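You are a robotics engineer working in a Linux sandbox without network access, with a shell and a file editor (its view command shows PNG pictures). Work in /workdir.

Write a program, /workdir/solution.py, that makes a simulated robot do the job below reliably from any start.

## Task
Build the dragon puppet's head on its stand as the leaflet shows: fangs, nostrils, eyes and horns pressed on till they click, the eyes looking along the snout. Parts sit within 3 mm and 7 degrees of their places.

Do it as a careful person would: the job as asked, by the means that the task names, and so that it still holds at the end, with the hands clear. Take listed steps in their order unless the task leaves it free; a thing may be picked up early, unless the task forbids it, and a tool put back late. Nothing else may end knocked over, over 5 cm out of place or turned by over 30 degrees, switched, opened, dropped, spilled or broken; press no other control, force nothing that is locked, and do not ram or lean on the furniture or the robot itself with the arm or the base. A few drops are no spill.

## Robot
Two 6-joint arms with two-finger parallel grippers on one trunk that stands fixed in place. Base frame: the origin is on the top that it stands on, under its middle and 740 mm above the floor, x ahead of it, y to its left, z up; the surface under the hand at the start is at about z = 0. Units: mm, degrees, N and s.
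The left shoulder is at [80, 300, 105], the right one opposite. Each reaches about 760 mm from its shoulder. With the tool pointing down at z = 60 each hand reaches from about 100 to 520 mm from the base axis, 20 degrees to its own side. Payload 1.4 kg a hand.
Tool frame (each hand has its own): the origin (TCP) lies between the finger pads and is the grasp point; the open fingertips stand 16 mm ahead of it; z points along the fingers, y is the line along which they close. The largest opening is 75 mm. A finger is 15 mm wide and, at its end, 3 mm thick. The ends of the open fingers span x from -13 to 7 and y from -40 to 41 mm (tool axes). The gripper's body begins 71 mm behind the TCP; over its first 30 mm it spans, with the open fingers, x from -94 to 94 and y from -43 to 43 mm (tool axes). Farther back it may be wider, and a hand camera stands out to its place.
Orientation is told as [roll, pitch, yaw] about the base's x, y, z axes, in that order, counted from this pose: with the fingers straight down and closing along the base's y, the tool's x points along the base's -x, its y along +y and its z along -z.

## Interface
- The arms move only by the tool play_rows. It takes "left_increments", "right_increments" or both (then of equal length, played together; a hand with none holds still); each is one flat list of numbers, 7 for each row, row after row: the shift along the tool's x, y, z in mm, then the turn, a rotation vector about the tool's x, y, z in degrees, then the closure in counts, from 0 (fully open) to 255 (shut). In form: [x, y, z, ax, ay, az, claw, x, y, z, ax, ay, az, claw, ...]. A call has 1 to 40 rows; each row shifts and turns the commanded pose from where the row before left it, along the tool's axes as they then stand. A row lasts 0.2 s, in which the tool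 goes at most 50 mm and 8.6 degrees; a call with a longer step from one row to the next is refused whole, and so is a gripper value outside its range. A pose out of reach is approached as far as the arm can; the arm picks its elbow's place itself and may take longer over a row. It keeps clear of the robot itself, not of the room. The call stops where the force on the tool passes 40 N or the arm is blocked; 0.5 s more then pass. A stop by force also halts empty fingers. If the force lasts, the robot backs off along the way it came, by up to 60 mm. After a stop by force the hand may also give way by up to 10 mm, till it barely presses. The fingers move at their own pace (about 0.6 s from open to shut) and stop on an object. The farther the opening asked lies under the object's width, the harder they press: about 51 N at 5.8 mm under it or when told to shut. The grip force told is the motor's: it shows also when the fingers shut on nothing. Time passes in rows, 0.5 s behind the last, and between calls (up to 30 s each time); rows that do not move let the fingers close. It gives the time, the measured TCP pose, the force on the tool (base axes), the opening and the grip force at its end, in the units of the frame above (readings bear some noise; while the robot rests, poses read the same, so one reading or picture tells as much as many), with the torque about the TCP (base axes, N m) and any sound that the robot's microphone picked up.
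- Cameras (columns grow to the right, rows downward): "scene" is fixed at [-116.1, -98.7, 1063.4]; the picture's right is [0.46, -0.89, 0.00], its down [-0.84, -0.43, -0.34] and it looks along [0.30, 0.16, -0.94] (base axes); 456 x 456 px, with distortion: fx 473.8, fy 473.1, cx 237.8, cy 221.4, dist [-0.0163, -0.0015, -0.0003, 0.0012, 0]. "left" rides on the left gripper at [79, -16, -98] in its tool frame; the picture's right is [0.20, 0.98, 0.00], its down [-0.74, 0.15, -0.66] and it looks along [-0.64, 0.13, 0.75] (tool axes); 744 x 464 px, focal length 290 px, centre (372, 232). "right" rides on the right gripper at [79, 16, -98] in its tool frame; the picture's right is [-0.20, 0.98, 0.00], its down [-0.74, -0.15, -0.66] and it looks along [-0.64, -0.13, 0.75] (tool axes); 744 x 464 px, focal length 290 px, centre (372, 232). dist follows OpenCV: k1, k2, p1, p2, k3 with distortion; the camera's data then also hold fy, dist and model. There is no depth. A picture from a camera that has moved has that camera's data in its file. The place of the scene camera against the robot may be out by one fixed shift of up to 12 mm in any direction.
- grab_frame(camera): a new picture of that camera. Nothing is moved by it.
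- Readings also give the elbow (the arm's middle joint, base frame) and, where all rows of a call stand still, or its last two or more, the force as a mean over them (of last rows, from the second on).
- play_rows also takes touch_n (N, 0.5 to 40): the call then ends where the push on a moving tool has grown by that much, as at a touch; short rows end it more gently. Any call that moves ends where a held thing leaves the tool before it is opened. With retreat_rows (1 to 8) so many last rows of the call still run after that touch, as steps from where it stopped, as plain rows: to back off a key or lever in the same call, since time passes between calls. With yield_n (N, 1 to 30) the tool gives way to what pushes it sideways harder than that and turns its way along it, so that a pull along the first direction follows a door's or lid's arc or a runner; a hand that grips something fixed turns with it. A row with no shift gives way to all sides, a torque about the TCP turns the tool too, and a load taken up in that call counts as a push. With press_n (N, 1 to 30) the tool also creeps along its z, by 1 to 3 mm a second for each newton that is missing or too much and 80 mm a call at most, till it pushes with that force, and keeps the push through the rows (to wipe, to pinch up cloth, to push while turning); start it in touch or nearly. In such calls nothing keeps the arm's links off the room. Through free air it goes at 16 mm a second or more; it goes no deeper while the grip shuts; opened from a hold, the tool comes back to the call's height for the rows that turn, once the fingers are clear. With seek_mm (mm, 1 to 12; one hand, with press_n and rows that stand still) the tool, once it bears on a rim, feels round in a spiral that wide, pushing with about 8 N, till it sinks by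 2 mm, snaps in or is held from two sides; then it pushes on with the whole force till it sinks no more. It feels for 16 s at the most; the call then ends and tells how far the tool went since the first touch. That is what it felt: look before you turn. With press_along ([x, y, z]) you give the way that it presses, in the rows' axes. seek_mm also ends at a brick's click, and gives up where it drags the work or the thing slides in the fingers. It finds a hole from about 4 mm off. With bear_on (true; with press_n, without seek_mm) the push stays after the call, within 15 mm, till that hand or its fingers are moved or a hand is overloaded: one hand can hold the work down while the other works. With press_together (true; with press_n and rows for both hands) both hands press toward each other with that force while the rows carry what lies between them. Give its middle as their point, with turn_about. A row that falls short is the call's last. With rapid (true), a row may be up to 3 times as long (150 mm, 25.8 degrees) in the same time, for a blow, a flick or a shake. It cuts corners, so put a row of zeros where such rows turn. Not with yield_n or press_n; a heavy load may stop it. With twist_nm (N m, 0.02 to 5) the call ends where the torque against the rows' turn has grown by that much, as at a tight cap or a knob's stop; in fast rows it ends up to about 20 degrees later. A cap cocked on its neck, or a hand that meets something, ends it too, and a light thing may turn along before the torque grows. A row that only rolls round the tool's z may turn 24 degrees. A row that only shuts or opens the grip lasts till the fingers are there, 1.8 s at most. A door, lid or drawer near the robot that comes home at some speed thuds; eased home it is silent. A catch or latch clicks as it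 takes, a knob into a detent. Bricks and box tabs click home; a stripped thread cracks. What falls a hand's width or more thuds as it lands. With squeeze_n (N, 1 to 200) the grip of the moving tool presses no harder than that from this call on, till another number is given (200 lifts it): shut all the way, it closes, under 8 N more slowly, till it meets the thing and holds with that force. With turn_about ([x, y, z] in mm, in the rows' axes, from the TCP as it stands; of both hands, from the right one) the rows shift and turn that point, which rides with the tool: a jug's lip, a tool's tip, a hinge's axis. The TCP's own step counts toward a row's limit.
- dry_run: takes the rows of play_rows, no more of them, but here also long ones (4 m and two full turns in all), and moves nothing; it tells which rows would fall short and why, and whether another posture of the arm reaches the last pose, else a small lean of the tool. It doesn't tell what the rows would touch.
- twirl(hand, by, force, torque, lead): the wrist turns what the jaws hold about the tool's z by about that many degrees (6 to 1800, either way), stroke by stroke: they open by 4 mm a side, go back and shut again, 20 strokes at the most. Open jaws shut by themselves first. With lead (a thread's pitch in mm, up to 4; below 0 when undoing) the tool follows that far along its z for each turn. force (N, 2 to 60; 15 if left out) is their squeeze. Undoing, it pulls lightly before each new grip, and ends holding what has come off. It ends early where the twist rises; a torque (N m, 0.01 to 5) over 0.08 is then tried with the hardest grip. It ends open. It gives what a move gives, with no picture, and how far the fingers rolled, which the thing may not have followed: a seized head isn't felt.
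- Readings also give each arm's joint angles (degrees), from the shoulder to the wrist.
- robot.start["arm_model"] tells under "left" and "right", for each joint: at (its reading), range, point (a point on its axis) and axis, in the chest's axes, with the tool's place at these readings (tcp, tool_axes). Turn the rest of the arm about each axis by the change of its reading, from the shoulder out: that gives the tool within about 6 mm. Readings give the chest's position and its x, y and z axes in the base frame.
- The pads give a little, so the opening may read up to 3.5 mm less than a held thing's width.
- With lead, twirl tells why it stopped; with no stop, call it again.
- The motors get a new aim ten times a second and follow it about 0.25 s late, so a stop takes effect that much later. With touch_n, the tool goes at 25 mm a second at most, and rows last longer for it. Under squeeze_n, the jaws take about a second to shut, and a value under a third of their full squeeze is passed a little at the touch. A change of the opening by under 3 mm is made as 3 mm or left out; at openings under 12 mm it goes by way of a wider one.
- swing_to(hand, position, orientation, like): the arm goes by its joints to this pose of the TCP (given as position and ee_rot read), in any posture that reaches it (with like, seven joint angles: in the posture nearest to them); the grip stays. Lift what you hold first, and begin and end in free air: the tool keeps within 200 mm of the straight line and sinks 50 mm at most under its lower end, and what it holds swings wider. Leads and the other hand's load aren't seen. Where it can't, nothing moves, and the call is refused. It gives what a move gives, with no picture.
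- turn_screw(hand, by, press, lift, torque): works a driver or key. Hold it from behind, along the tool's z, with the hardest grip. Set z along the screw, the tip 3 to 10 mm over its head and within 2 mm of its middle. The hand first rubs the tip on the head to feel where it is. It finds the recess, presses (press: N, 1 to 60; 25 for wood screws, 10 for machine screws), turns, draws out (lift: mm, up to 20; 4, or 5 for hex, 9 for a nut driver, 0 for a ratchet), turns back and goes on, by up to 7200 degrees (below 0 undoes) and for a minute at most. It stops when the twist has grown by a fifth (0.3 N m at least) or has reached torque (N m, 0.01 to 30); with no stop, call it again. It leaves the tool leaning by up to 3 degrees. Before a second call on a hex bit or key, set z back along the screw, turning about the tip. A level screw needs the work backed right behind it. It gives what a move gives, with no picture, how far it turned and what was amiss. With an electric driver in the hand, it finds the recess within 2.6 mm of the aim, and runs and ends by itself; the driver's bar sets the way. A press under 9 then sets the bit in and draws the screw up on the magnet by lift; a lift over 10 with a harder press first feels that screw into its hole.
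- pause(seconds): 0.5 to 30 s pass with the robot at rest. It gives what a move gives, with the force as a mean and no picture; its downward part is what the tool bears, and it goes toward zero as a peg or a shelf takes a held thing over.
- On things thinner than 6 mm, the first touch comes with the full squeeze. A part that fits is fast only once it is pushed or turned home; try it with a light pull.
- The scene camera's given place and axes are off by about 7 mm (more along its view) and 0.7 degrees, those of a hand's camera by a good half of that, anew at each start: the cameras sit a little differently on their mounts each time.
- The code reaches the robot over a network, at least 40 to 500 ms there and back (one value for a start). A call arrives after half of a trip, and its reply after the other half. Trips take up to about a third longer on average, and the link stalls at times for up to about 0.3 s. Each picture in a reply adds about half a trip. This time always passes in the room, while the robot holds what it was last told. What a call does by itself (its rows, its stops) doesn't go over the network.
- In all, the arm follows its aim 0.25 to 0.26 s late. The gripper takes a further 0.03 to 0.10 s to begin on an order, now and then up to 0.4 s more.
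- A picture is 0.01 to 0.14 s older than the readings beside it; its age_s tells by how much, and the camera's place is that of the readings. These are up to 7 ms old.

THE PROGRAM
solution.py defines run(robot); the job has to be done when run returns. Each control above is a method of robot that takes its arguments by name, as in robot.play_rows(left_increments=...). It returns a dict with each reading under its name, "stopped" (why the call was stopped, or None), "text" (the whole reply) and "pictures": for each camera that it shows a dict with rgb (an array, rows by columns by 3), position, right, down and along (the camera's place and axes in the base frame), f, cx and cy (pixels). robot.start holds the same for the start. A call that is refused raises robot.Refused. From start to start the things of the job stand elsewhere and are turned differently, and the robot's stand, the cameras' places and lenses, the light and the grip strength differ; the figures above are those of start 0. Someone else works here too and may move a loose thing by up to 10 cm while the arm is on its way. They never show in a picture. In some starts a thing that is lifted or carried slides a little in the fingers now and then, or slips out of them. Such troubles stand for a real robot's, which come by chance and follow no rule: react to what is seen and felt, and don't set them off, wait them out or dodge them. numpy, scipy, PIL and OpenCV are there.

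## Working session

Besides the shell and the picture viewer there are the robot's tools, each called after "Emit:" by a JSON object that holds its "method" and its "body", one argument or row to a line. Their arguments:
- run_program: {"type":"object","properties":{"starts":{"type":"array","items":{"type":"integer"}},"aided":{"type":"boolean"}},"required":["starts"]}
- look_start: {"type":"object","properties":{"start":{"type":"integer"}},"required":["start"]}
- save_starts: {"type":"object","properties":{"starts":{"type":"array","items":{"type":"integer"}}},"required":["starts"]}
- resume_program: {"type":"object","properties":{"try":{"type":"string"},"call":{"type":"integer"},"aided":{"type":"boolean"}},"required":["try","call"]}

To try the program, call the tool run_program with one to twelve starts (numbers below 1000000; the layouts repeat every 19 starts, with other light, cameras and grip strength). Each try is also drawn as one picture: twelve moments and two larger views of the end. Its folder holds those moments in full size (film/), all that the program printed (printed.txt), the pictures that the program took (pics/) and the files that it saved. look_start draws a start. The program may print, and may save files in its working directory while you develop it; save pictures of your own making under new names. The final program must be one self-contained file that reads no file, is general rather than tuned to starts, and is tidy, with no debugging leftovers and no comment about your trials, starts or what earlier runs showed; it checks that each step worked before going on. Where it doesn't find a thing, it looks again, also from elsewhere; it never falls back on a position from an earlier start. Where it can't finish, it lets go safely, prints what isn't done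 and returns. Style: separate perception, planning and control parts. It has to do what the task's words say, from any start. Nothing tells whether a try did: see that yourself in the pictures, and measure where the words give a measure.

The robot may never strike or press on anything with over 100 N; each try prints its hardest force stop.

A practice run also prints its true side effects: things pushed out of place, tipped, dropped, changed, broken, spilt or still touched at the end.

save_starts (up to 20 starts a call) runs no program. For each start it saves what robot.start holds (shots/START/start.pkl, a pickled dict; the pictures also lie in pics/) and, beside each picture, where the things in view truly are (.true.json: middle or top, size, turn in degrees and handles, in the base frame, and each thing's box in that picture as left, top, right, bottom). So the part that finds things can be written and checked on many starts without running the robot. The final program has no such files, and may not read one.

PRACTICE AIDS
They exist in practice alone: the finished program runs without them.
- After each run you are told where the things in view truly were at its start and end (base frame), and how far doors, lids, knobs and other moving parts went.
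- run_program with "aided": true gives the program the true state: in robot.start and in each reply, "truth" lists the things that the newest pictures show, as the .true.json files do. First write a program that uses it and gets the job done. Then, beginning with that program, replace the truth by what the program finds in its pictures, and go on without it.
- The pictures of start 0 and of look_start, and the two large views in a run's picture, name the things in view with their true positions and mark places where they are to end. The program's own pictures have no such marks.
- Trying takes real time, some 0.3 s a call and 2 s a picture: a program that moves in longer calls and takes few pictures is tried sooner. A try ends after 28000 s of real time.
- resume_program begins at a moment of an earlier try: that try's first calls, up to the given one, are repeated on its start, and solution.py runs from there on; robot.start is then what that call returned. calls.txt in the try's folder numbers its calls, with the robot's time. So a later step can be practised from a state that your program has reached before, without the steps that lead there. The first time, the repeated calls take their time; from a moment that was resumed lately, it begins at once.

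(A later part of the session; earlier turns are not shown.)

```bash
cd /workdir && cat src/a_geometry.py src/b_solids.py
```

```text
"""Builds the dragon puppet's head on its stand with two arms.

Parts of the program, in order: geometry and kinematics, the kit's shapes,
perception, planning, control, and the job itself. Units are mm, degrees, N.
"""
import itertools
import math
import time

import cv2
import numpy as np
from scipy.optimize import least_squares
from scipy.spatial import ConvexHull
from scipy.spatial.transform import Rotation

# ======================================================================
# Geometry and kinematics
# ======================================================================

X, Y, Z = np.eye(3)
SIDES = ("left", "right")
SIGN = {"left": 1, "right": -1}
OTHER = {"left": "right", "right": "left"}
TOOL_DOWN = np.diag([-1.0, 1.0, -1.0])

ARM_BASE = np.array([60.0, 300.0, 105.0])
SHOULDER, UPPER_ARM, FOREARM, WRIST, HAND, TCP_OFFSET = 20.0, 264.0, 252.25, 74.0, 166.3, 44.0
ELBOW_BEND = 13.77
JOINT_LOW = np.array([-100.0, -88.0, 24.0, -88.0, 2.0, -118.0])
JOINT_HIGH = np.array([100.0, 118.0, 175.0, 88.0, 178.0, 118.0])


class Trouble(Exception):
    """A step did not come off and has to be tried anew or given up."""


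def unit(v):
    v = np.asarray(v, float)
    return v / np.maximum(np.linalg.norm(v, axis=-1, keepdims=True), 1e-12)


def norm(v):
    return np.linalg.norm(v, axis=-1)


def turn(vector):
    """Rotation matrix of a rotation vector in degrees."""
    return cv2.Rodrigues(np.radians(np.asarray(vector, float)))[0]


def turn_vector(rotation):
    return Rotation.from_matrix(rotation[..., :3, :3]).as_rotvec(degrees=True)


def angle_between(a, b):
    return math.degrees(math.acos(np.clip(unit(a) @ unit(b), -1, 1)))


def turn_onto(a, b):
    """Smallest rotation that takes direction a to direction b."""
    axis = np.cross(a, b)
    if norm(axis) < 1e-9:
        axis = np.cross(a, X if abs(unit(a)[0]) < 0.9 else Y)
    return turn(unit(axis) * angle_between(a, b))


def pose(rotation=None, position=(0, 0, 0)):
    out = np.eye(4)
    if rotation is not None:
        out[:3, :3] = rotation
    out[:3, 3] = position
    return out


def shifted(frame, shift):
    return pose(frame[:3, :3], frame[:3, 3] + shift)


def turned_about(frame, rotation, point):
    return pose(rotation @ frame[:3, :3], point + rotation @ (frame[:3, 3] - point))


def inverse(frame):
    return pose(frame[:3, :3].T, -frame[:3, :3].T @ frame[:3, 3])


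def apply(frame, points):
    return np.asarray(points, float) @ frame[:3, :3].T + frame[:3, 3]


def blend(a, b, share):
    rotation = a[:3, :3] @ turn(turn_vector(a[:3, :3].T @ b[:3, :3]) * share)
    return pose(rotation, a[:3, 3] + (b[:3, 3] - a[:3, 3]) * share)


def gap(a, b):
    """Distance and angle between two poses."""
    return norm(a[:3, 3] - b[:3, 3]), norm(turn_vector(a[:3, :3].T @ b[:3, :3]))


def arm_base(side):
    return ARM_BASE * [1, SIGN[side], 1]


def forward(side, joints):
    """Tool poses, and points and axes of the six joints, for joint angles of shape (..., 6)."""
    s = SIGN[side]
    q = np.radians(joints)[..., None]
    heading = -s * q[..., 0, :]
    out = np.cos(heading) * X + np.sin(heading) * Y
    across = np.cos(heading) * Y - np.sin(heading) * X

    def leaning(angle):
        return np.sin(angle) * out + np.cos(angle) * Z

    pitch = q[..., 1, :] + q[..., 2, :] + q[..., 3, :]
    base = arm_base(side) + 0 * out
    shoulder = base + SHOULDER * out
    elbow = shoulder + UPPER_ARM * leaning(q[..., 1, :])
    wrist = elbow + FOREARM * leaning(q[..., 1, :] + q[..., 2, :] - math.radians(ELBOW_BEND))
    hand = wrist + WRIST * leaning(pitch)
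    swing, roll = s * (q[..., 4, :] - math.pi / 2), -s * q[..., 5, :]
    hinge = leaning(pitch + math.pi / 2)
    z = np.cos(swing) * leaning(pitch) + np.sin(swing) * across
    sideways = np.cos(swing) * across - np.sin(swing) * leaning(pitch)
    x = np.cos(roll) * hinge + np.sin(roll) * sideways
    y = np.cos(roll) * sideways - np.sin(roll) * hinge
    tool = np.zeros(out.shape[:-1] + (4, 4))
    tool[..., :3, :] = np.stack([x, y, z, hand + HAND * z + TCP_OFFSET * x], -1)
    tool[..., 3, 3] = 1
    points = np.stack([base, shoulder, elbow, wrist, hand, hand], -2)
    axes = np.stack([-s * Z + 0 * out, across, across, across, -s * hinge, -s * z], -2)
    return tool, points, axes


def backward(side, tool):
    """Joint angles for tool poses of shape (..., 4, 4); out of reach, the elbow comes out straight."""
    s = SIGN[side]
    x, z = tool[..., :3, 0], tool[..., :3, 2]
    hand = tool[..., :3, 3] - HAND * z - TCP_OFFSET * x - arm_base(side)
    heading = np.arctan2(hand[..., 1], hand[..., 0])
    cos, sin = np.cos(heading), np.sin(heading)
    z_out, z_across = z[..., 0] * cos + z[..., 1] * sin, z[..., 1] * cos - z[..., 0] * sin
    x_out, x_across = x[..., 0] * cos + x[..., 1] * sin, x[..., 1] * cos - x[..., 0] * sin
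    swing = np.arcsin(np.clip(z_across, -1, 1))
    pitch = np.arctan2(z_out, z[..., 2]) % (2 * math.pi)
    x_along = x_out * np.sin(pitch) + x[..., 2] * np.cos(pitch)
    roll = np.arctan2(np.cos(swing) * x_across - np.sin(swing) * x_along,
                      x_out * np.cos(pitch) - x[..., 2] * np.sin(pitch))
    reach = np.hypot(hand[..., 0], hand[..., 1]) - SHOULDER - WRIST * np.sin(pitch)
    height = hand[..., 2] - WRIST * np.cos(pitch)
    bend = np.arccos(np.clip((reach ** 2 + height ** 2 - UPPER_ARM ** 2 - FOREARM ** 2)
                             / (2 * UPPER_ARM * FOREARM), -1, 1))
    shoulder = np.arctan2(reach, height) - np.arctan2(FOREARM * np.sin(bend), UPPER_ARM + FOREARM * np.cos(bend))
    elbow = bend + math.radians(ELBOW_BEND)
    return np.degrees(np.stack([-s * heading, shoulder, elbow, pitch - shoulder - elbow,
                                math.pi / 2 + s * swing, -s * roll], -1))


def joint_margin(joints):
    return np.minimum(joints - JOINT_LOW, JOINT_HIGH - joints).min(-1)


def joint_torques(side, joints, point, force):
    """Torques (N m) that a force at a point of the tool puts on the joints."""
    _, points, axes = forward(side, joints)
    lever = np.asarray(point)[..., None, :] - points
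    return (np.cross(lever, np.asarray(force)[..., None, :]) * axes).sum(-1) / 1000


def weight_torques(side, joints):
    """Torques (N m) of the arm's own weight."""
    tool, points, axes = forward(side, joints)
    _, shoulder, elbow, wrist, hand, _ = np.moveaxis(points, -2, 0)
    camera = tool[..., :3, 3] + tool[..., :3, :3] @ [79.0, 0.0, -98.0]
    masses = ((1.0, (shoulder + 2 * elbow) / 3, 2), (1.0, (elbow + 2 * wrist) / 3, 3), (0.4, hand, 4),
              (0.7, hand + 70 * tool[..., :3, 2], 6), (0.08, camera, 6))
    total = 0
    for mass, centre, joints_before in masses:
        torque = (np.cross(centre[..., None, :] - points, -Z) * axes).sum(-1)
        total = total + mass * 9.81e-3 * torque * (np.arange(6) < joints_before)
    return total


# ======================================================================
# The kit's shapes
# ======================================================================

class Hull:
    """A convex piece of a thing. Its outline is looked for in pictures if it has a paint."""

    def __init__(self, points, paint=None):
        points = np.asarray(points, float)
        hull = ConvexHull(points)
        self.paint = paint
        self.points = points[hull.vertices]
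        self.centre = (self.points.min(0) + self.points.max(0)) / 2
        self.inside = self.points.mean(0)
        self.radius = norm(self.points - self.centre).max()
        self.planes = np.unique(hull.equations.round(4), axis=0)
        face, corner = np.nonzero(hull.neighbors > np.arange(len(hull.neighbors))[:, None])
        first, second = hull.equations[face], hull.equations[hull.neighbors[face, corner]]
        real = (first[:, :3] * second[:, :3]).sum(1) < 1 - 1e-7
        self.faces = first[real], second[real]
        self.ends = tuple(points[hull.simplices[face, (corner + k) % 3]][real] for k in (1, 2))

    def outline(self, eye):
        """The edges that bound the piece as seen from eye, each with a point on its inner side."""
        first, second = (plane[:, :3] @ eye + plane[:, 3] > 0 for plane in self.faces)
        start, end = (points[first != second] for points in self.ends)
        return start, end, np.broadcast_to(self.inside, start.shape)

    def blocks(self, eye, points):
        """Whether the piece lies between eye and each of the points."""
        at_eye = self.planes[:, :3] @ eye + self.planes[:, 3]
        at_point = points @ self.planes[:, :3].T + self.planes[:, 3]
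        crossing = at_eye / np.where(np.abs(at_eye - at_point) < 1e-9, 1e-9, at_eye - at_point)
        enter = np.where(at_eye > 0, np.where(at_point < at_eye, crossing, np.inf), 0).max(1)
        leave = np.where((at_eye <= 0) & (at_point > 0), crossing, 1).min(1)
        return enter < leave


class Mark:
    """A line on a flat face, with the given paint on its left as seen from outside."""

    def __init__(self, points, facing, paint, closed=True):
        points = np.asarray(points, float)
        self.paint = paint
        self.facing = unit(facing)
        self.start, self.end = points, np.roll(points, -1, 0)
        if not closed:
            self.start, self.end = self.start[:-1], self.end[:-1]
        self.inside = self.start + unit(np.cross(self.facing, self.end - self.start))

    def outline(self, eye):
        seen = unit(eye - self.start) @ self.facing > 0.17
        return self.start[seen], self.end[seen], self.inside[seen]


def rounded(x0, x1, half_width, back, front=None, inset=0.0):
    """Counter-clockwise outline of a rectangle with rounded corners at its back (x0) and front (x1)."""
    front = back if front is None else front
    out = []
    for quarter, (radius, sx, sy) in enumerate(((front, 1, 1), (back, -1, 1), (back, -1, -1), (front, 1, -1))):
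        r = max(radius - inset, 0.05)
        centre = np.array([(x1 if sx > 0 else x0) - sx * (inset + r), sy * (half_width - inset - r)])
        angles = np.radians(90 * quarter + np.linspace(0, 90, 8 if radius > 8 else 4))
        out.append(centre + r * np.c_[np.cos(angles), np.sin(angles)])
    return np.vstack(out)


def rectangle(x0, x1, y0, y1):
    return np.array([(x0, y0), (x1, y0), (x1, y1), (x0, y1)], float)


def circle(radius, x=0.0, y=0.0, count=28):
    angles = np.arange(count) * 2 * math.pi / count
    return radius * (1 + 3.3 / count ** 2) * np.c_[np.cos(angles), np.sin(angles)] + [x, y]


def level(outline, z):
    return np.c_[outline, np.full(len(outline), z)]


def block(x0, x1, y0, y1, z0, z1):
    return np.array(list(itertools.product((x0, x1), (y0, y1), (z0, z1))), float)


def slab(x0, x1, half_width, z0, z1, back, front, below, above):
    """Points of a rounded slab whose lower and upper edges have the given fillets."""
    rings = []
    for angle in np.radians([0, 30, 60, 90]):
        rise, inset = 1 - math.sin(angle), 1 - math.cos(angle)
        rings.append(level(rounded(x0, x1, half_width, back, front, below * inset), z0 + below * rise))
        rings.append(level(rounded(x0, x1, half_width, back, front, above * inset), z1 - above * rise))
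    return np.vstack(rings)


def lathe(profile, x=0.0, y=0.0, count=28):
    """Points of a turned piece, from (radius, height) pairs."""
    return np.vstack([level(circle(r, x, y, count), z) for r, z in profile])


def facing_mark(outline, centre, facing, paint):
    """A mark whose flat outline is laid on the face through centre."""
    return Mark(level(outline, 0.0) @ turn_onto(Z, np.asarray(facing, float)).T + centre, facing, paint)


class Shape:
    """Convex pieces and marks in a thing's own axes."""

    def __init__(self, hulls, marks=()):
        self.hulls, self.marks = list(hulls), list(marks)
        self.points = np.vstack([hull.points for hull in self.hulls])
        self.low, self.high = self.points.min(0), self.points.max(0)
        self.centre = (self.low + self.high) / 2
        self.radius = norm(self.points - self.centre).max()
```

```bash
cd /workdir && cat src/d_fitting.py pkit.py dev.py fit1.py t1.py
```

```text
# ======================================================================
# Perception: fitting outlines to the edges in pictures
# ======================================================================

class Unknown:
    """Numbers to be estimated, with what is believed of them beforehand."""

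    def __init__(self, spread, expected=0.0):
        spread = np.asarray(spread, float)
        self.weight = np.diag(spread ** -2.0)
        self.expected = expected + np.zeros(len(spread))
        self.value = self.expected.copy()
        self.covariance = np.diag(spread ** 2.0)


def twists(axes, points):
    """Motion (turn, shift of the origin) for one degree about each axis through its point."""
    return np.radians(np.vstack([axes.T, np.cross(points, axes).T]))


def slides(axes):
    return np.vstack([np.zeros((3, len(axes))), axes.T])


class Frame:
    """A pose that may ride on a parent, and may be off by an unknown turn about a pivot and a shift."""

    def __init__(self, nominal, error=None, pivot=(0, 0, 0), parent=None):
        self.nominal, self.error, self.parent = nominal, error, parent
        self.pivot = apply(nominal, pivot)

    def local(self):
        if self.error is None:
            return self.nominal
        return shifted(turned_about(self.nominal, turn(self.error.value[:3]), self.pivot), self.error.value[3:])

    def pose(self):
        return self.local() if self.parent is None else self.parent.pose() @ self.local()

    def rates(self):
        """For each unknown, how the frame moves with it."""
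        out = [] if self.parent is None else self.parent.rates()
        if self.error is not None:
            above = np.eye(4) if self.parent is None else self.parent.pose()
            axes = above[:3, :3].T
            pivot = apply(above, self.pivot + self.error.value[3:])
            out = out + [(self.error, np.hstack([twists(axes, pivot), slides(axes)]))]
        return out


class ArmErrors:
    """How an arm and its camera truly lie against their readings."""

    def __init__(self, side, mount):
        self.side, self.mount = side, mount
        self.offsets = Unknown([1.5, 1.5, 1.5, 4.0, 3.0, 6.0])
        self.footing = Unknown([0.3, 0.3, 0.01, 15.0, 15.0, 10.0])
        self.sag = Unknown([0.001, 0.03, 0.03, 0.2, 0.2, 0.001], SAG)
        self.slack = Unknown([0.1, 0.05, 0.05, 0.1, 0.1, 0.1], SLACK)
        self.seating = Unknown([0.4, 0.4, 0.4, 3.0, 3.0, 3.0])
        self.ground = Frame(np.eye(4), self.footing, arm_base(side))
        self.unknowns = [self.offsets, self.footing, self.sag, self.slack, self.seating]


SAG = np.zeros(6)
SLACK = np.zeros(6)


class ToolFrame:
    """The true pose of a tool at one reading of its joints."""

    def __init__(self, errors, joints, drift, spread=0.15):
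        self.errors, self.joints, self.drift = errors, joints, drift
        self.load = weight_torques(errors.side, joints)
        self.play = Unknown([spread] * 6)
        self.cache = None, None

    def true_joints(self):
        e = self.errors
        return self.joints + e.offsets.value + e.sag.value * self.load + e.slack.value * self.drift + self.play.value

    def chain(self):
        joints = self.true_joints()
        key = joints.tobytes() + self.errors.footing.value.tobytes()
        if self.cache[0] != key:
            ground = self.errors.ground.pose()
            tool, points, axes = forward(self.errors.side, joints)
            self.cache = key, (ground @ tool, apply(ground, points), axes @ ground[:3, :3].T)
        return self.cache[1]

    def pose(self):
        return self.chain()[0]

    def rates(self):
        _, points, axes = self.chain()
        e, joint = self.errors, twists(axes, points)
        return e.ground.rates() + [(e.offsets, joint), (e.sag, joint * self.load),
                                   (e.slack, joint * self.drift), (self.play, joint)]


class Body:
    """A shape at a place."""

    def __init__(self, kind, shape, frame):
        self.kind, self.shape, self.frame = kind, shape, frame

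    def pose(self):
        return self.frame.pose()

    def centre(self):
        return apply(self.pose(), self.shape.centre)


def tint(colour):
    """Redness and blueness against green, and brightness, all as logarithms."""
    log = np.log(colour + 4.0)
    return np.stack([log[..., 0] - log[..., 1], log[..., 2] - log[..., 1], np.log(colour.mean(-1) + 4.0)], -1)


def likeness(tints, paint):
    """How much (0 to 1) tints look like a paint."""
    red, blue, slant, along, across, darkest, brightest = PAINTS[paint]
    a, b = tints[..., 0] - red, tints[..., 1] - blue
    cos, sin = math.cos(math.radians(slant)), math.sin(math.radians(slant))
    light = tints[..., 2]
    beyond = np.maximum(0, np.maximum(math.log(darkest) - light, light - math.log(brightest)))
    distance = ((a * cos + b * sin) / along) ** 2 + ((b * cos - a * sin) / across) ** 2 + (beyond / 0.15) ** 2
    return 1 / (1 + (distance / 6) ** 3)


class View:
    """A picture with its camera's frame and the bodies that were there when it was taken."""

    def __init__(self, image, focal, middle, frame, bodies=(), tool=None):
        self.image, self.focal, self.middle = image, focal, np.asarray(middle, float)
        self.frame, self.bodies, self.tool = frame, list(bodies), tool
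        self.size = np.array(image.shape[1::-1])

    def eye(self):
        return self.frame.pose()[:3, 3]

    def project(self, points, camera=None):
        """Pixels and depths of points."""
        camera = self.frame.pose() if camera is None else camera
        local = (np.asarray(points, float) - camera[:3, 3]) @ camera[:3, :3]
        return self.focal * local[..., :2] / np.maximum(local[..., 2:], 1.0) + self.middle, local[..., 2]

    def rays(self, pixels):
        flat = (np.asarray(pixels, float) - self.middle) / self.focal
        return unit(np.concatenate([flat, np.ones_like(flat[..., :1])], -1) @ self.frame.pose()[:3, :3].T)

    def on_level(self, pixels, height):
        """Where the rays through pixels meet a height."""
        rays, eye = self.rays(pixels), self.eye()
        return eye + rays * ((height - eye[2]) / np.minimum(rays[..., 2:], -1e-3))

    def frames(self, pixels, depth, border=4):
        return (depth > 15) & (pixels >= border).all(-1) & (pixels < self.size - 1 - border).all(-1)

    def colours(self, pixels):
        shape = pixels.shape[:-1]
        if not pixels.size:
            return np.zeros(shape + (3,), np.float32)
        maps = pixels.reshape(-1, shape[-1], 2).astype(np.float32)
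        return cv2.remap(self.image, maps, None, cv2.INTER_LINEAR, borderMode=cv2.BORDER_REPLICATE).reshape(shape + (3,))


def hidden(eye, points, placed, skip=None, owners=None):
    """Which points cannot be seen from eye; placed lists (shape, pose). A point's own hull is passed over."""
    out = np.zeros(len(points), bool)
    lengths = norm(points - eye)
    rays = (points - eye) / lengths[:, None]

    def near(centre, radius):
        along = np.clip(rays @ (centre - eye), 0, lengths)
        return norm(eye + rays * along[:, None] - centre) < radius

    for index, (shape, frame) in enumerate(placed):
        close = near(apply(frame, shape.centre), shape.radius) & ~out
        if not close.any():
            continue
        back = inverse(frame)
        local, local_eye = apply(back, points), apply(back, eye)
        for number, hull in enumerate(shape.hulls):
            test = close & ~out
            if len(shape.hulls) > 1:
                test &= near(apply(frame, hull.centre), hull.radius)
            if index == skip:
                test &= owners != number
            if test.any():
                out[test] = hull.blocks(local_eye, local[test])
    return out


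class Outline:
    """Points on the visible outline of a body in a view, and the picture's edges next to them."""

    def __init__(self, view, body, placed, spacing=3.0, most=260):
        self.view, self.body = view, body
        camera, frame = view.frame.pose(), body.pose()
        eye = apply(inverse(frame), camera[:3, 3])
        features = body.shape.hulls + body.shape.marks
        pieces = [feature.outline(eye) + (number,) for number, feature in enumerate(features) if feature.paint]
        start, end, inside = (np.vstack([piece[k] for piece in pieces]) for k in range(3))
        owner = np.concatenate([np.full(len(piece[0]), piece[3]) for piece in pieces])
        sight = (start + end) / 2 - eye
        lengths = view.focal * norm(np.cross(end - start, sight)) / np.maximum((sight * sight).sum(1), 100.0)
        lengths = np.where(lengths > 120, np.sqrt(120 * lengths), lengths)
        total = np.cumsum(lengths)
        step = max(spacing, total[-1] / most) if len(total) else spacing
        along = np.arange(step / 2, total[-1] if len(total) else 0, step)
        edge = np.searchsorted(total, along)
        share = 1 - (total[edge] - along) / lengths[edge]
        start, end, inside, owner = start[edge], end[edge], inside[edge], owner[edge]
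        local = start + (end - start) * share[:, None]
        outward = unit(np.cross(end - start, local - eye))
        outward *= np.where(((local - inside) * outward).sum(1) < 0, -1, 1)[:, None]
        points, outward = apply(frame, local), outward @ frame[:3, :3].T
        pixels, depth = view.project(points, camera)
        keep = np.nonzero(view.frames(pixels, depth))[0]
        self.framed = len(keep)
        if len(keep):
            sight = camera[:3, 3] - points[keep]
            lifted = points[keep] + 1.2 * unit(sight)
            aside = outward[keep] * (1.6 * depth[keep] / view.focal)[:, None]
            own = next((k for k, (shape, other) in enumerate(placed)
                        if shape is body.shape and np.array_equal(other, frame)), None)
            on_mark = (owner[keep] >= len(body.shape.hulls))[:, None]
            covered = hidden(camera[:3, 3], np.vstack([lifted + aside * ~on_mark, lifted - aside * ~on_mark]),
                             placed, own, np.tile(owner[keep], 2))
            keep = keep[~covered.reshape(2, -1).any(0)]
        self.start, self.end, self.share = start[keep], end[keep], share[keep]
        self.local, self.owner, self.pixels = local[keep], owner[keep], pixels[keep]
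        self.normals = unit((outward[keep] @ camera[:3, :3])[:, :2])
        self.paints = np.array([feature.paint or "" for feature in features])[self.owner]
        self.offsets, self.trust = np.zeros(len(keep)), np.zeros(len(keep))

    def search(self, width):
        """Finds, across the outline, the likeliest edge that has the body's paint on its inner side."""
        if not len(self.local):
            return self
        grain = 0.5 if width < 7 else 1.0
        steps = np.arange(-math.ceil(width) - 3, math.ceil(width) + 3.01, grain)
        lines = self.pixels[:, None] + self.normals[:, None] * steps[:, None]
        along = (self.normals @ [[0, 1], [-1, 0]])[:, None] * 0.8
        colour = sum(self.view.colours(lines + k * along) for k in (-1, 0, 1)) / 3
        one, two = int(1 / grain), int(2 / grain)
        change = np.zeros_like(colour)
        change[:, one:-one] = colour[:, 2 * one:] - colour[:, :-2 * one]
        grey = change.mean(-1, keepdims=True)
        strength = np.sqrt(0.7 * grey[..., 0] ** 2 + ((change - grey) ** 2).sum(-1))
        tints, like = tint(colour), np.zeros(strength.shape)
        for paint in set(self.paints):
            like[self.paints == paint] = likeness(tints[self.paints == paint], paint)
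        core = slice(two, -two)
        inner = np.maximum(like[:, :-2 * two], like[:, two - one:-two - one] * 0.5)
        outer = like[:, 2 * two:]
        contrast = strength[:, core] / (colour[:, core].mean(-1) + 40)
        peak = ((strength[:, core] >= strength[:, two - 1:-two - 1])
                & (strength[:, core] > strength[:, two + 1:len(steps) - two + 1]))
        quality = peak * inner * (1 - 0.6 * outer) * contrast ** 2 / (contrast ** 2 + 0.1 ** 2)
        best = (quality * np.exp(-0.5 * (steps[core] / (0.7 * width)) ** 2)).argmax(1)
        rows = np.arange(len(best))
        low, mid, high = (strength[rows, best + two + k * one] for k in (-1, 0, 1))
        self.offsets = steps[best + two] + np.clip(0.5 * (low - high) / np.minimum(low - 2 * mid + high, -1e-6), -0.6, 0.6)
        self.trust = np.where(quality[rows, best] > 0.12, quality[rows, best], 0)
        self.targets = self.pixels + self.normals * self.offsets[:, None]
        return self

    def misfit(self):
        """How far the outline lies beyond the edges (pixels), and how that grows as the body moves."""
        camera = self.view.frame.pose()
        points = apply(self.body.pose(), self.local)
        pixels, depth = self.view.project(points, camera)
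        flat = (pixels - self.view.middle) / self.view.focal
        pull = np.c_[self.normals, -(self.normals * flat).sum(1)] * (self.view.focal / np.maximum(depth, 1))[:, None]
        pull = pull @ camera[:3, :3].T
        return ((pixels - self.targets) * self.normals).sum(1), np.c_[np.cross(points, pull), pull]

    def agreeing(self, within=1.2):
        return (self.trust > 0) & (np.abs(self.offsets) < within)


def outlines(view, bodies, width, **options):
    """The searched outlines of those bodies that show in the view."""
    placed = [(body.shape, body.pose()) for body in view.bodies]
    camera, out = view.frame.pose(), []
    for body in bodies:
        if body not in view.bodies:
            continue
        local = apply(inverse(camera), body.centre())
        if (np.abs(local[:2]) - 1.6 * body.shape.radius < local[2] * view.size / view.focal * 0.55).all():
            outline = Outline(view, body, placed, **options)
            if len(outline.local):
                out.append(outline.search(width))
    return out


class Equations:
    """Normal equations of a least-squares step in some unknowns."""

    def __init__(self, unknowns):
        self.unknowns = list({id(unknown): unknown for unknown in unknowns}.values())
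        ends = np.cumsum([0] + [len(unknown.value) for unknown in self.unknowns])
        self.slots = {id(u): slice(a, b) for u, a, b in zip(self.unknowns, ends, ends[1:])}
        self.matrix, self.gradient = np.zeros((ends[-1], ends[-1])), np.zeros(ends[-1])
        for unknown in self.unknowns:
            slot = self.slots[id(unknown)]
            self.matrix[slot, slot] = unknown.weight
            self.gradient[slot] = unknown.weight @ (unknown.value - unknown.expected)

    def motion(self, frame):
        out = np.zeros((6, len(self.gradient)))
        for unknown, rate in frame.rates():
            if id(unknown) in self.slots:
                out[:, self.slots[id(unknown)]] += rate
        return out

    def add(self, misfit, rows, weights, motion):
        used = np.nonzero(np.abs(motion).max(0) > 1e-9)[0]
        motion, weighted = motion[:, used], rows.T * weights
        self.matrix[np.ix_(used, used)] += motion.T @ (weighted @ rows) @ motion
        self.gradient[used] += motion.T @ (weighted @ misfit)

    def solve(self):
        covariance = np.linalg.inv(self.matrix)
        step = -covariance @ self.gradient
        for unknown in self.unknowns:
            slot = self.slots[id(unknown)]
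            unknown.value = unknown.value + step[slot]
            unknown.covariance = covariance[slot, slot]


def edge_weights(outline, misfit, scale):
    """Weights of an outline's edges. Their errors are alike, so many count for less than their number."""
    weights = outline.trust / (1 + (misfit / scale) ** 2) ** 2
    return weights / (0.35 ** 2 + 0.1 * scale ** 2) / (1 + weights.sum() / 60)


def adjust(views, bodies, unknowns, widths=(6, 4, 2.5, 2), **options):
    """Moves the unknowns till the outlines of the bodies lie on the edges of the views."""
    found = []
    for width in widths:
        found = [outline for view in views for outline in outlines(view, bodies, width, **options)]
        for scale in (width, 0.6 * width, 0.4 * width):
            equations = Equations(unknowns)
            cameras = {id(view): equations.motion(view.frame) for view in views}
            for outline in found:
                misfit, rows = outline.misfit()
                motion = equations.motion(outline.body.frame) - cameras[id(outline.view)]
                equations.add(misfit, rows, edge_weights(outline, misfit, scale), motion)
            equations.solve()
    for outline in found:
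        outline.offsets = -outline.misfit()[0]
    return found
# parametric kit for offline model fitting
P0=dict(
 st_l=100,st_w=45,st_h=12,st_r=15,st_f=1.5,po_x=60,po_r=14,po_h=56,sp_r=3.8,sp_h=65,
 j_x0=-120,j_x1=120,j_w=25,j_h=16,j_rb=5,j_rf=20,j_f=3,j_fb=3,jb_x0=-120,jb_x1=6,jb_w=26,jb_z0=16,jb_h=38,jb_r=5,jb_f=2,
 pk_x1=113,pk_w=20.5,pk_r=15,po0=-112,po1=-78,po_w=15.5,h_x=-95,h_z=27,h_r=3.2,
 f_x0=55,f_x1=95,f_y=16.5,t_x0=26,t_x1=82,peg_r=2.5,f_h=6,t_h=8,
 s_x0=-124,s_x1=12,s_w=28,s_z0=18,s_h=56,s_r=8,s_f=4,s_fb=3,n_x1=124,n_w=24,n_z0=18,n_h=40,n_r=18,n_f=4,
 np_x=105,np_y=12,np_h=7,e_x=-3,e_y=15,e_h=8,hp_x=-41,hp_y=17,hp_h=8,
 cs0=31,cs1=88,cs_w=2.2,es0=-84,es1=-64,es_y=17.5,es_w=2.2,fs_x=-111,fs_l=18,fs_w=2.2,
 fa_r0=6,fa_r1=5.9,fa_z1=7,fa_r2=4.3,fa_z2=12.5,fa_r3=.8,fa_h=18,
 ey_n=9,ey_r=12,ey_z=14.5,ir_r=7.3,ir_x=10,ir_z=14.5,pu_r=4,pu_x=12,
 no_r0=7.5,no_r1=8,no_z1=5,no_r2=7.6,no_z2=9,no_r3=6,no_h=12,no_d=3.7,
 ho_r0=8,ho_r1=7.7,ho_z1=15,ho_r2=5.3,ho_z2=33,ho_r3=1,ho_h=52,
 pi_r=7.5,pi_h=14,pi_s=3,pi_l=63,
 to_l=62,to_w=8,to_h=10,to_r=7,to_f=1.5,to_a=-54,to_b=2,to_hr=2.8,
 cr_w=28,cr_s=21,cr_tx=18,cr_t=33,cr_vx=9,cr_v=22,cr_h=38,
 ea_w0=10,ea_z0=8,ea_w1=14,ea_z1=24,ea_w2=9,ea_z2=37,ea_h=48,
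 fr_r=58,fr_z=14,fr_v=47,fr_t=18,fr_tz=10,
 m_x0=200,m_x1=485,m_y0=-338,m_y1=514,ra_x0=390,ra_x1=485,ra_y0=-292,ra_y1=-108,ra_h=21,
 g0a=-6,g0b=0,g0t=2.5,g1a=-13,g1b=3,g1t=5,g2a=-25,g2b=0,g2t=12,g3a=-45,g3b=-8,g3t=22,g4a=-70,g4b=-18,g4t=34,g_z=16)
def peg(P,x,y,z,h): r=P['peg_r']; return Hull(lathe([(r,z),(r,z+h-.8),(r-.6,z+h)],x,y,16),'peg')
def plate(outline,paint,base):
    pts=np.array(outline,float); m=[]
    for s in(1,-1):
        q=np.c_[pts[:,0]*-s,np.full(len(pts),2.*s),pts[:,1]]
        m.append(Mark(q,Y*s,paint,closed=False))
    return Shape([Hull(np.vstack([np.c_[b[:,0],np.full(len(b),s),b[:,1]] for s in(-2,2)])) for b in [np.array(b,float) for b in base]],m)
def kit(P,only=None):
    class A: pass
    p=A(); p.__dict__=P; K={}
    def want(k): return only is None or k in only
    if want('stand'): K['stand']=Shape([Hull(slab(-p.st_l,p.st_l,p.st_w,0,p.st_h,p.st_r,p.st_r,p.st_f,p.st_f),'slate')]+[h for x in(-p.po_x,p.po_x) for h in(Hull(lathe([(p.po_r,p.st_h),(p.po_r,p.po_h)],x),'wood'),Hull(lathe([(p.sp_r,p.po_h),(p.sp_r,p.sp_h-1),(p.sp_r-.8,p.sp_h)],x),'steel'))])
    if want('jaw'):
        pk=rounded(0,p.pk_x1,p.pk_w,1,p.pk_r); pk=level(np.roll(pk,-12,0),p.j_h)
        K['jaw']=Shape([Hull(slab(p.j_x0,p.j_x1,p.j_w,0,p.j_h,p.j_rb,p.j_rf,p.j_fb,p.j_f),'olive'),Hull(slab(p.jb_x0,p.jb_x1,p.jb_w,p.jb_z0,p.jb_h,p.jb_r,p.jb_r,.3,p.jb_f),'green')]+[peg(P,x,y,p.j_h,p.f_h) for x in(p.f_x0,p.f_x1) for y in(-p.f_y,p.f_y)]+[peg(P,x,0,p.j_h,p.t_h) for x in(p.t_x0,p.t_x1)],
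        [Mark(pk[3:-3],Z,'pink',False),Mark(level(rectangle(p.po0,p.po1,-p.po_w,p.po_w)[::-1],p.jb_h),Z,'green')]+[facing_mark(circle(p.h_r,count=16)[::-1],[p.h_x,s*p.jb_w,p.h_z],s*Y,'green') for s in(1,-1)])
    if want('skull'): K['skull']=Shape([Hull(slab(p.s_x0,p.s_x1,p.s_w,p.s_z0,p.s_h,p.s_r,p.s_r,p.s_fb,p.s_f),'green'),Hull(slab(0,p.n_x1,p.n_w,p.n_z0,p.n_h,4,p.n_r,p.s_fb,p.n_f),'green'),Hull(np.array([(x,y,z) for x,z in((10,40),(28,40),(12,57)) for y in(-21,21)]))]+
        [peg(P,x,s*y,z,h) for x,y,z,h in((p.np_x,p.np_y,p.n_h,p.np_h),(p.e_x,p.e_y,p.s_h,p.e_h),(p.hp_x,p.hp_y,p.s_h,p.hp_h)) for s in(1,-1)],
        [Mark(level(r[::-1],z),Z,'green') for r,z in[(rectangle(p.cs0,p.cs1,-p.cs_w,p.cs_w),p.n_h),(rectangle(p.fs_x-p.fs_w,p.fs_x+p.fs_w,-p.fs_l,p.fs_l),p.s_h)]+[(rectangle(p.es0,p.es1,s*p.es_y-p.es_w,s*p.es_y+p.es_w),p.s_h) for s in(1,-1)]])
    if want('fang'): K['fang']=Shape([Hull(lathe([(p.fa_r0,0),(p.fa_r1,p.fa_z1),(p.fa_r2,p.fa_z2),(p.fa_r3,p.fa_h)]),'white')])
    if want('eye'): K['eye']=Shape([Hull(lathe([(p.ey_r*math.sin(a),p.ey_z-p.ey_r*math.cos(a)) for a in np.radians(np.linspace(45,175,12))]),'white'),Hull(lathe([(p.ey_n,0),(p.ey_n,7)]),'white')],[facing_mark(circle(p.ir_r),[p.ir_x,0,p.ir_z],X,'iris'),facing_mark(circle(p.pu_r)[::-1],[p.pu_x,0,p.ir_z],X,'iris')])
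    if want('nostril'): K['nostril']=Shape([Hull(lathe([(p.no_r0,0),(p.no_r1,p.no_z1),(p.no_r2,p.no_z2),(p.no_r3,p.no_h)]),'lime')],[Mark(level(circle(p.no_d)[::-1],p.no_h),Z,'lime')])
    if want('horn'): K['horn']=Shape([Hull(lathe([(p.ho_r0,0),(p.ho_r1,p.ho_z1),(p.ho_r2,p.ho_z2),(p.ho_r3,p.ho_h)]),'yellow')])
    if want('pin'): K['pin']=Shape([Hull(lathe([(p.pi_r,p.pi_l-p.pi_h),(p.pi_r,p.pi_l-.8),(p.pi_r-.8,p.pi_l)]),'yellow'),Hull(lathe([(p.pi_s-1,0),(p.pi_s,1.5),(p.pi_s,p.pi_l-p.pi_h)]),'yellow')])
    if want('tongue'): K['tongue']=Shape([Hull(slab(-p.to_l,p.to_l,p.to_w,0,p.to_h,2,p.to_r,p.to_f,p.to_f),'red')],[Mark(level(circle(p.to_hr,x,count=16)[::-1],p.to_h),Z,'red') for x in(p.to_a,p.to_b)])
    def sym(h): return h+[(-x,z) for x,z in h[-2::-1]]
    if want('crest'): K['crest']=plate(sym([(p.cr_w,0),(p.cr_w,p.cr_s),(p.cr_tx,p.cr_t),(p.cr_vx,p.cr_v),(0,p.cr_h)]),'orange',[[(-27,0),(27,0),(27,21),(-27,21)]])
    if want('ear'): o=sym([(p.ea_w0,0),(p.ea_w0,p.ea_z0),(p.ea_w1,p.ea_z1),(p.ea_w2,p.ea_z2),(0,p.ea_h)]);K['ear']=plate(o,'purple',[[(x*.9,z*.97) for x,z in o]])
    if want('frill'):
        o=[(p.fr_t,0),(p.fr_t,p.fr_tz)]+[((p.fr_v,p.fr_r)[k%2]*math.cos(k*math.pi/14),p.fr_z+(p.fr_v,p.fr_r)[k%2]*math.sin(k*math.pi/14)) for k in range(1,8)]
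        K['frill']=plate(sym(o),'red',[sym([(17,0),(42,32),(20,55),(0,58)])])
    if want('mat'): K['mat']=Shape([Hull(block(p.m_x0,p.m_x1,p.m_y0,p.m_y1,0,8.9))],[Mark(level(rectangle(p.m_x0,p.m_x1,p.m_y0,p.m_y1),9),Z,'blue')])
    if want('rack'): K['rack']=Shape([Hull(block(p.ra_x0,p.ra_x1,p.ra_y0,p.ra_y1,9,p.ra_h),'wood')])
    for s,n in((1,'fingerA'),(-1,'fingerB')):
        if want(n):
            secs=[block(P[f'g{i}a'],P[f'g{i}b'],0,s*P[f'g{i}t'],z,z) for i,z in enumerate((p.g_z,4,-15,-40,-66))]
            K[n]=Shape([Hull(np.vstack(secs[i:i+2]),'black') for i in range(4)])
    return K
PAINTS=dict(slate=(.05,-.03,0,.08,.08,15,110),wood=(.26,-.42,-55,.12,.06,30,255),peg=(.26,-.45,-55,.15,.1,30,255),steel=(.05,-.05,-50,.12,.06,40,255),olive=(-.02,-.85,90,.25,.08,25,255),green=(-.38,-.6,45,.2,.1,15,255),pink=(.6,0,0,.15,.08,30,255),white=(.06,-.1,-55,.09,.04,45,255),iris=(.3,-1.3,90,.4,.12,30,255),lime=(-.12,-.9,80,.3,.1,20,255),yellow=(.2,-1.,90,.25,.1,20,255),red=(1.,-.05,0,.3,.12,20,255),orange=(.65,-.8,-50,.2,.12,25,255),purple=(.35,.6,60,.2,.12,15,255),blue=(-.15,.25,-60,.12,.06,12,160),black=(.1,-.08,-45,.15,.1,4,75))
import pickle,sys,os
for f in('src/a_geometry.py','src/b_solids.py','pkit.py','src/d_fitting.py'): exec(compile(open(f).read(),f,'exec'))
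from mont import *
np.set_printoptions(suppress=True,linewidth=190,precision=2)
def campose(p):
    u,_,v=np.linalg.svd(np.stack([p['right'],p['down'],p['along']],1)); return pose(u@v,p['position'])
def draw(view,found,s=2,crop=None):
    im=(255*(np.clip(view.image,0,255)/255.)**.7).astype(np.uint8)[:,:,::-1]; im=cv2.resize(im,None,fx=s,fy=s,interpolation=cv2.INTER_CUBIC)
    for o in found:
        if o.view is not view: continue
        px=view.project(apply(o.body.pose(),o.local))[0]
        for u,t,a in zip(px,o.trust,o.agreeing()):
            cv2.circle(im,tuple(np.round((u+.5)*s*4-2).astype(int)),3 if s<3 else 5,(0,255,0) if a else (0,255,255) if t>0 else (0,0,255),-1,cv2.LINE_AA,2)
    if crop is not None:
        c,r=crop; im=cv2.getRectSubPix(im,(2*r*s,2*r*s),tuple(float(x) for x in (np.array(c)+.5)*s))
    return np.ascontiguousarray(im[::-1,::-1])
exec(open('dev.py').read())
log=pickle.load(open('runs/006_start0/log.pkl','rb'));ba=pickle.load(open('tmp/ba.pkl','rb'))
P=dict(P0); 
if os.path.exists('tmp/P.pkl'): P.update(pickle.load(open('tmp/P.pkl','rb')))
K=kit(P)
E_={}
for k,side in enumerate(SIDES):
    c,C=ba['MT'][side]; e=ArmErrors(side,pose(C,c)); g=ba['g'][k]; e.offsets.value=g[:6].copy(); e.footing.value[3:]=[19,3.3,0]; e.seating.value=np.r_[C@g[9:],g[6:9]]; E_[side]=e
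def B(kind,T,sr=0,sp=0): 
    sh=K[kind]; return Body(kind,sh,Frame(T,Unknown([sr]*3+[sp]*3) if sp else None,sh.centre))
def at(kind,c,R): return pose(R,np.array(c)-R@K[kind].centre)
H=turn(Z*90)
def lying(yaw,tilt): return turn(Z*yaw)@turn(Y*tilt)
W=[B('stand',pose(H,[370,95,9])),B('jaw',pose(H,[345,372,9])),B('skull',pose(H,[440,379,12])),B('mat',np.eye(4)),B('rack',np.eye(4)),
 B('crest',pose(H,[410,-145,12])),B('ear',pose(H,[410,-220,12])),B('ear',pose(H,[410,-270,12])),B('frill',pose(H,[465,-195,12]))]
for b in W[1:3]: b.frame=Frame(b.frame.nominal,Unknown([.01,.01,.01,.3,.3,.01]))
W+=[B('nostril',pose(None,[328,-162,9]),.01,.4),B('nostril',pose(None,[151,-183,0]),.01,.4),B('eye',pose(turn(Z*159),[338,-268,9]),1,.4),B('eye',pose(turn(Z*264),[358,-363,0]),1,.4)]
import json
ANG=json.load(open('tmp/ang.json')) if os.path.exists('tmp/ang.json') else {}
small=[('fang',(298,338,15),90),('fang',(217,43,15),90),('fang',(208,295,15),90),('fang',(515,383,6),90),('horn',(295,-100,15),98),('pin',(328,-61,15),84),('tongue',(198,429,14),-13)]
views=[]
for i,l in enumerate(log):
    e=E_[l['side']]; cam=campose(l['pic']); q=backward(l['side'],cam@inverse(e.mount))
    prev=log[i-1]['q'] if i and log[i-1]['side']==l['side'] else q
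    tool=ToolFrame(e,q,np.clip((l['qc']-q)/.1,-1,1),.25); im=cv2.GaussianBlur(l['pic']['rgb'].astype(np.float32),(0,0),.6)
    fg=[Body(n,K[n],Frame(pose(None,[0,s*l['open']/2,0]),parent=tool)) for s,n in((1,'fingerA'),(-1,'fingerB'))]
    palm=Body('palm',Shape([Hull(block(-94,-8,-72,72,-110,-64))]),Frame(np.eye(4),parent=tool))
    v=View(im,289.6,(371.5,231.5),Frame(e.mount,e.seating,parent=tool),W+fg+[palm],tool); v.fg=fg; v.i=i; views.append(v)
exec(open('fit1.py').read())
t=time.time()
U=[u for e in E_.values() for u in(e.offsets,e.footing,e.seating)]
f=adjust(views,W,U,(12,8,6)); print(time.time()-t)
for e in E_.values(): print(e.offsets.value,e.footing.value,e.seating.value)
f=adjust(views,W,U+[v.tool.play for v in views],(6,4,3))
f+=[o for v in views for o in outlines(v,v.fg,5)]
mont([draw(views[i],f,1)[140:] for i in(4,9,24,16,55,45)],2)
pickle.dump(([u.value for e in E_.values() for u in e.unknowns],[v.tool.play.value for v in views]),open('tmp/cal.pkl','wb'))
```

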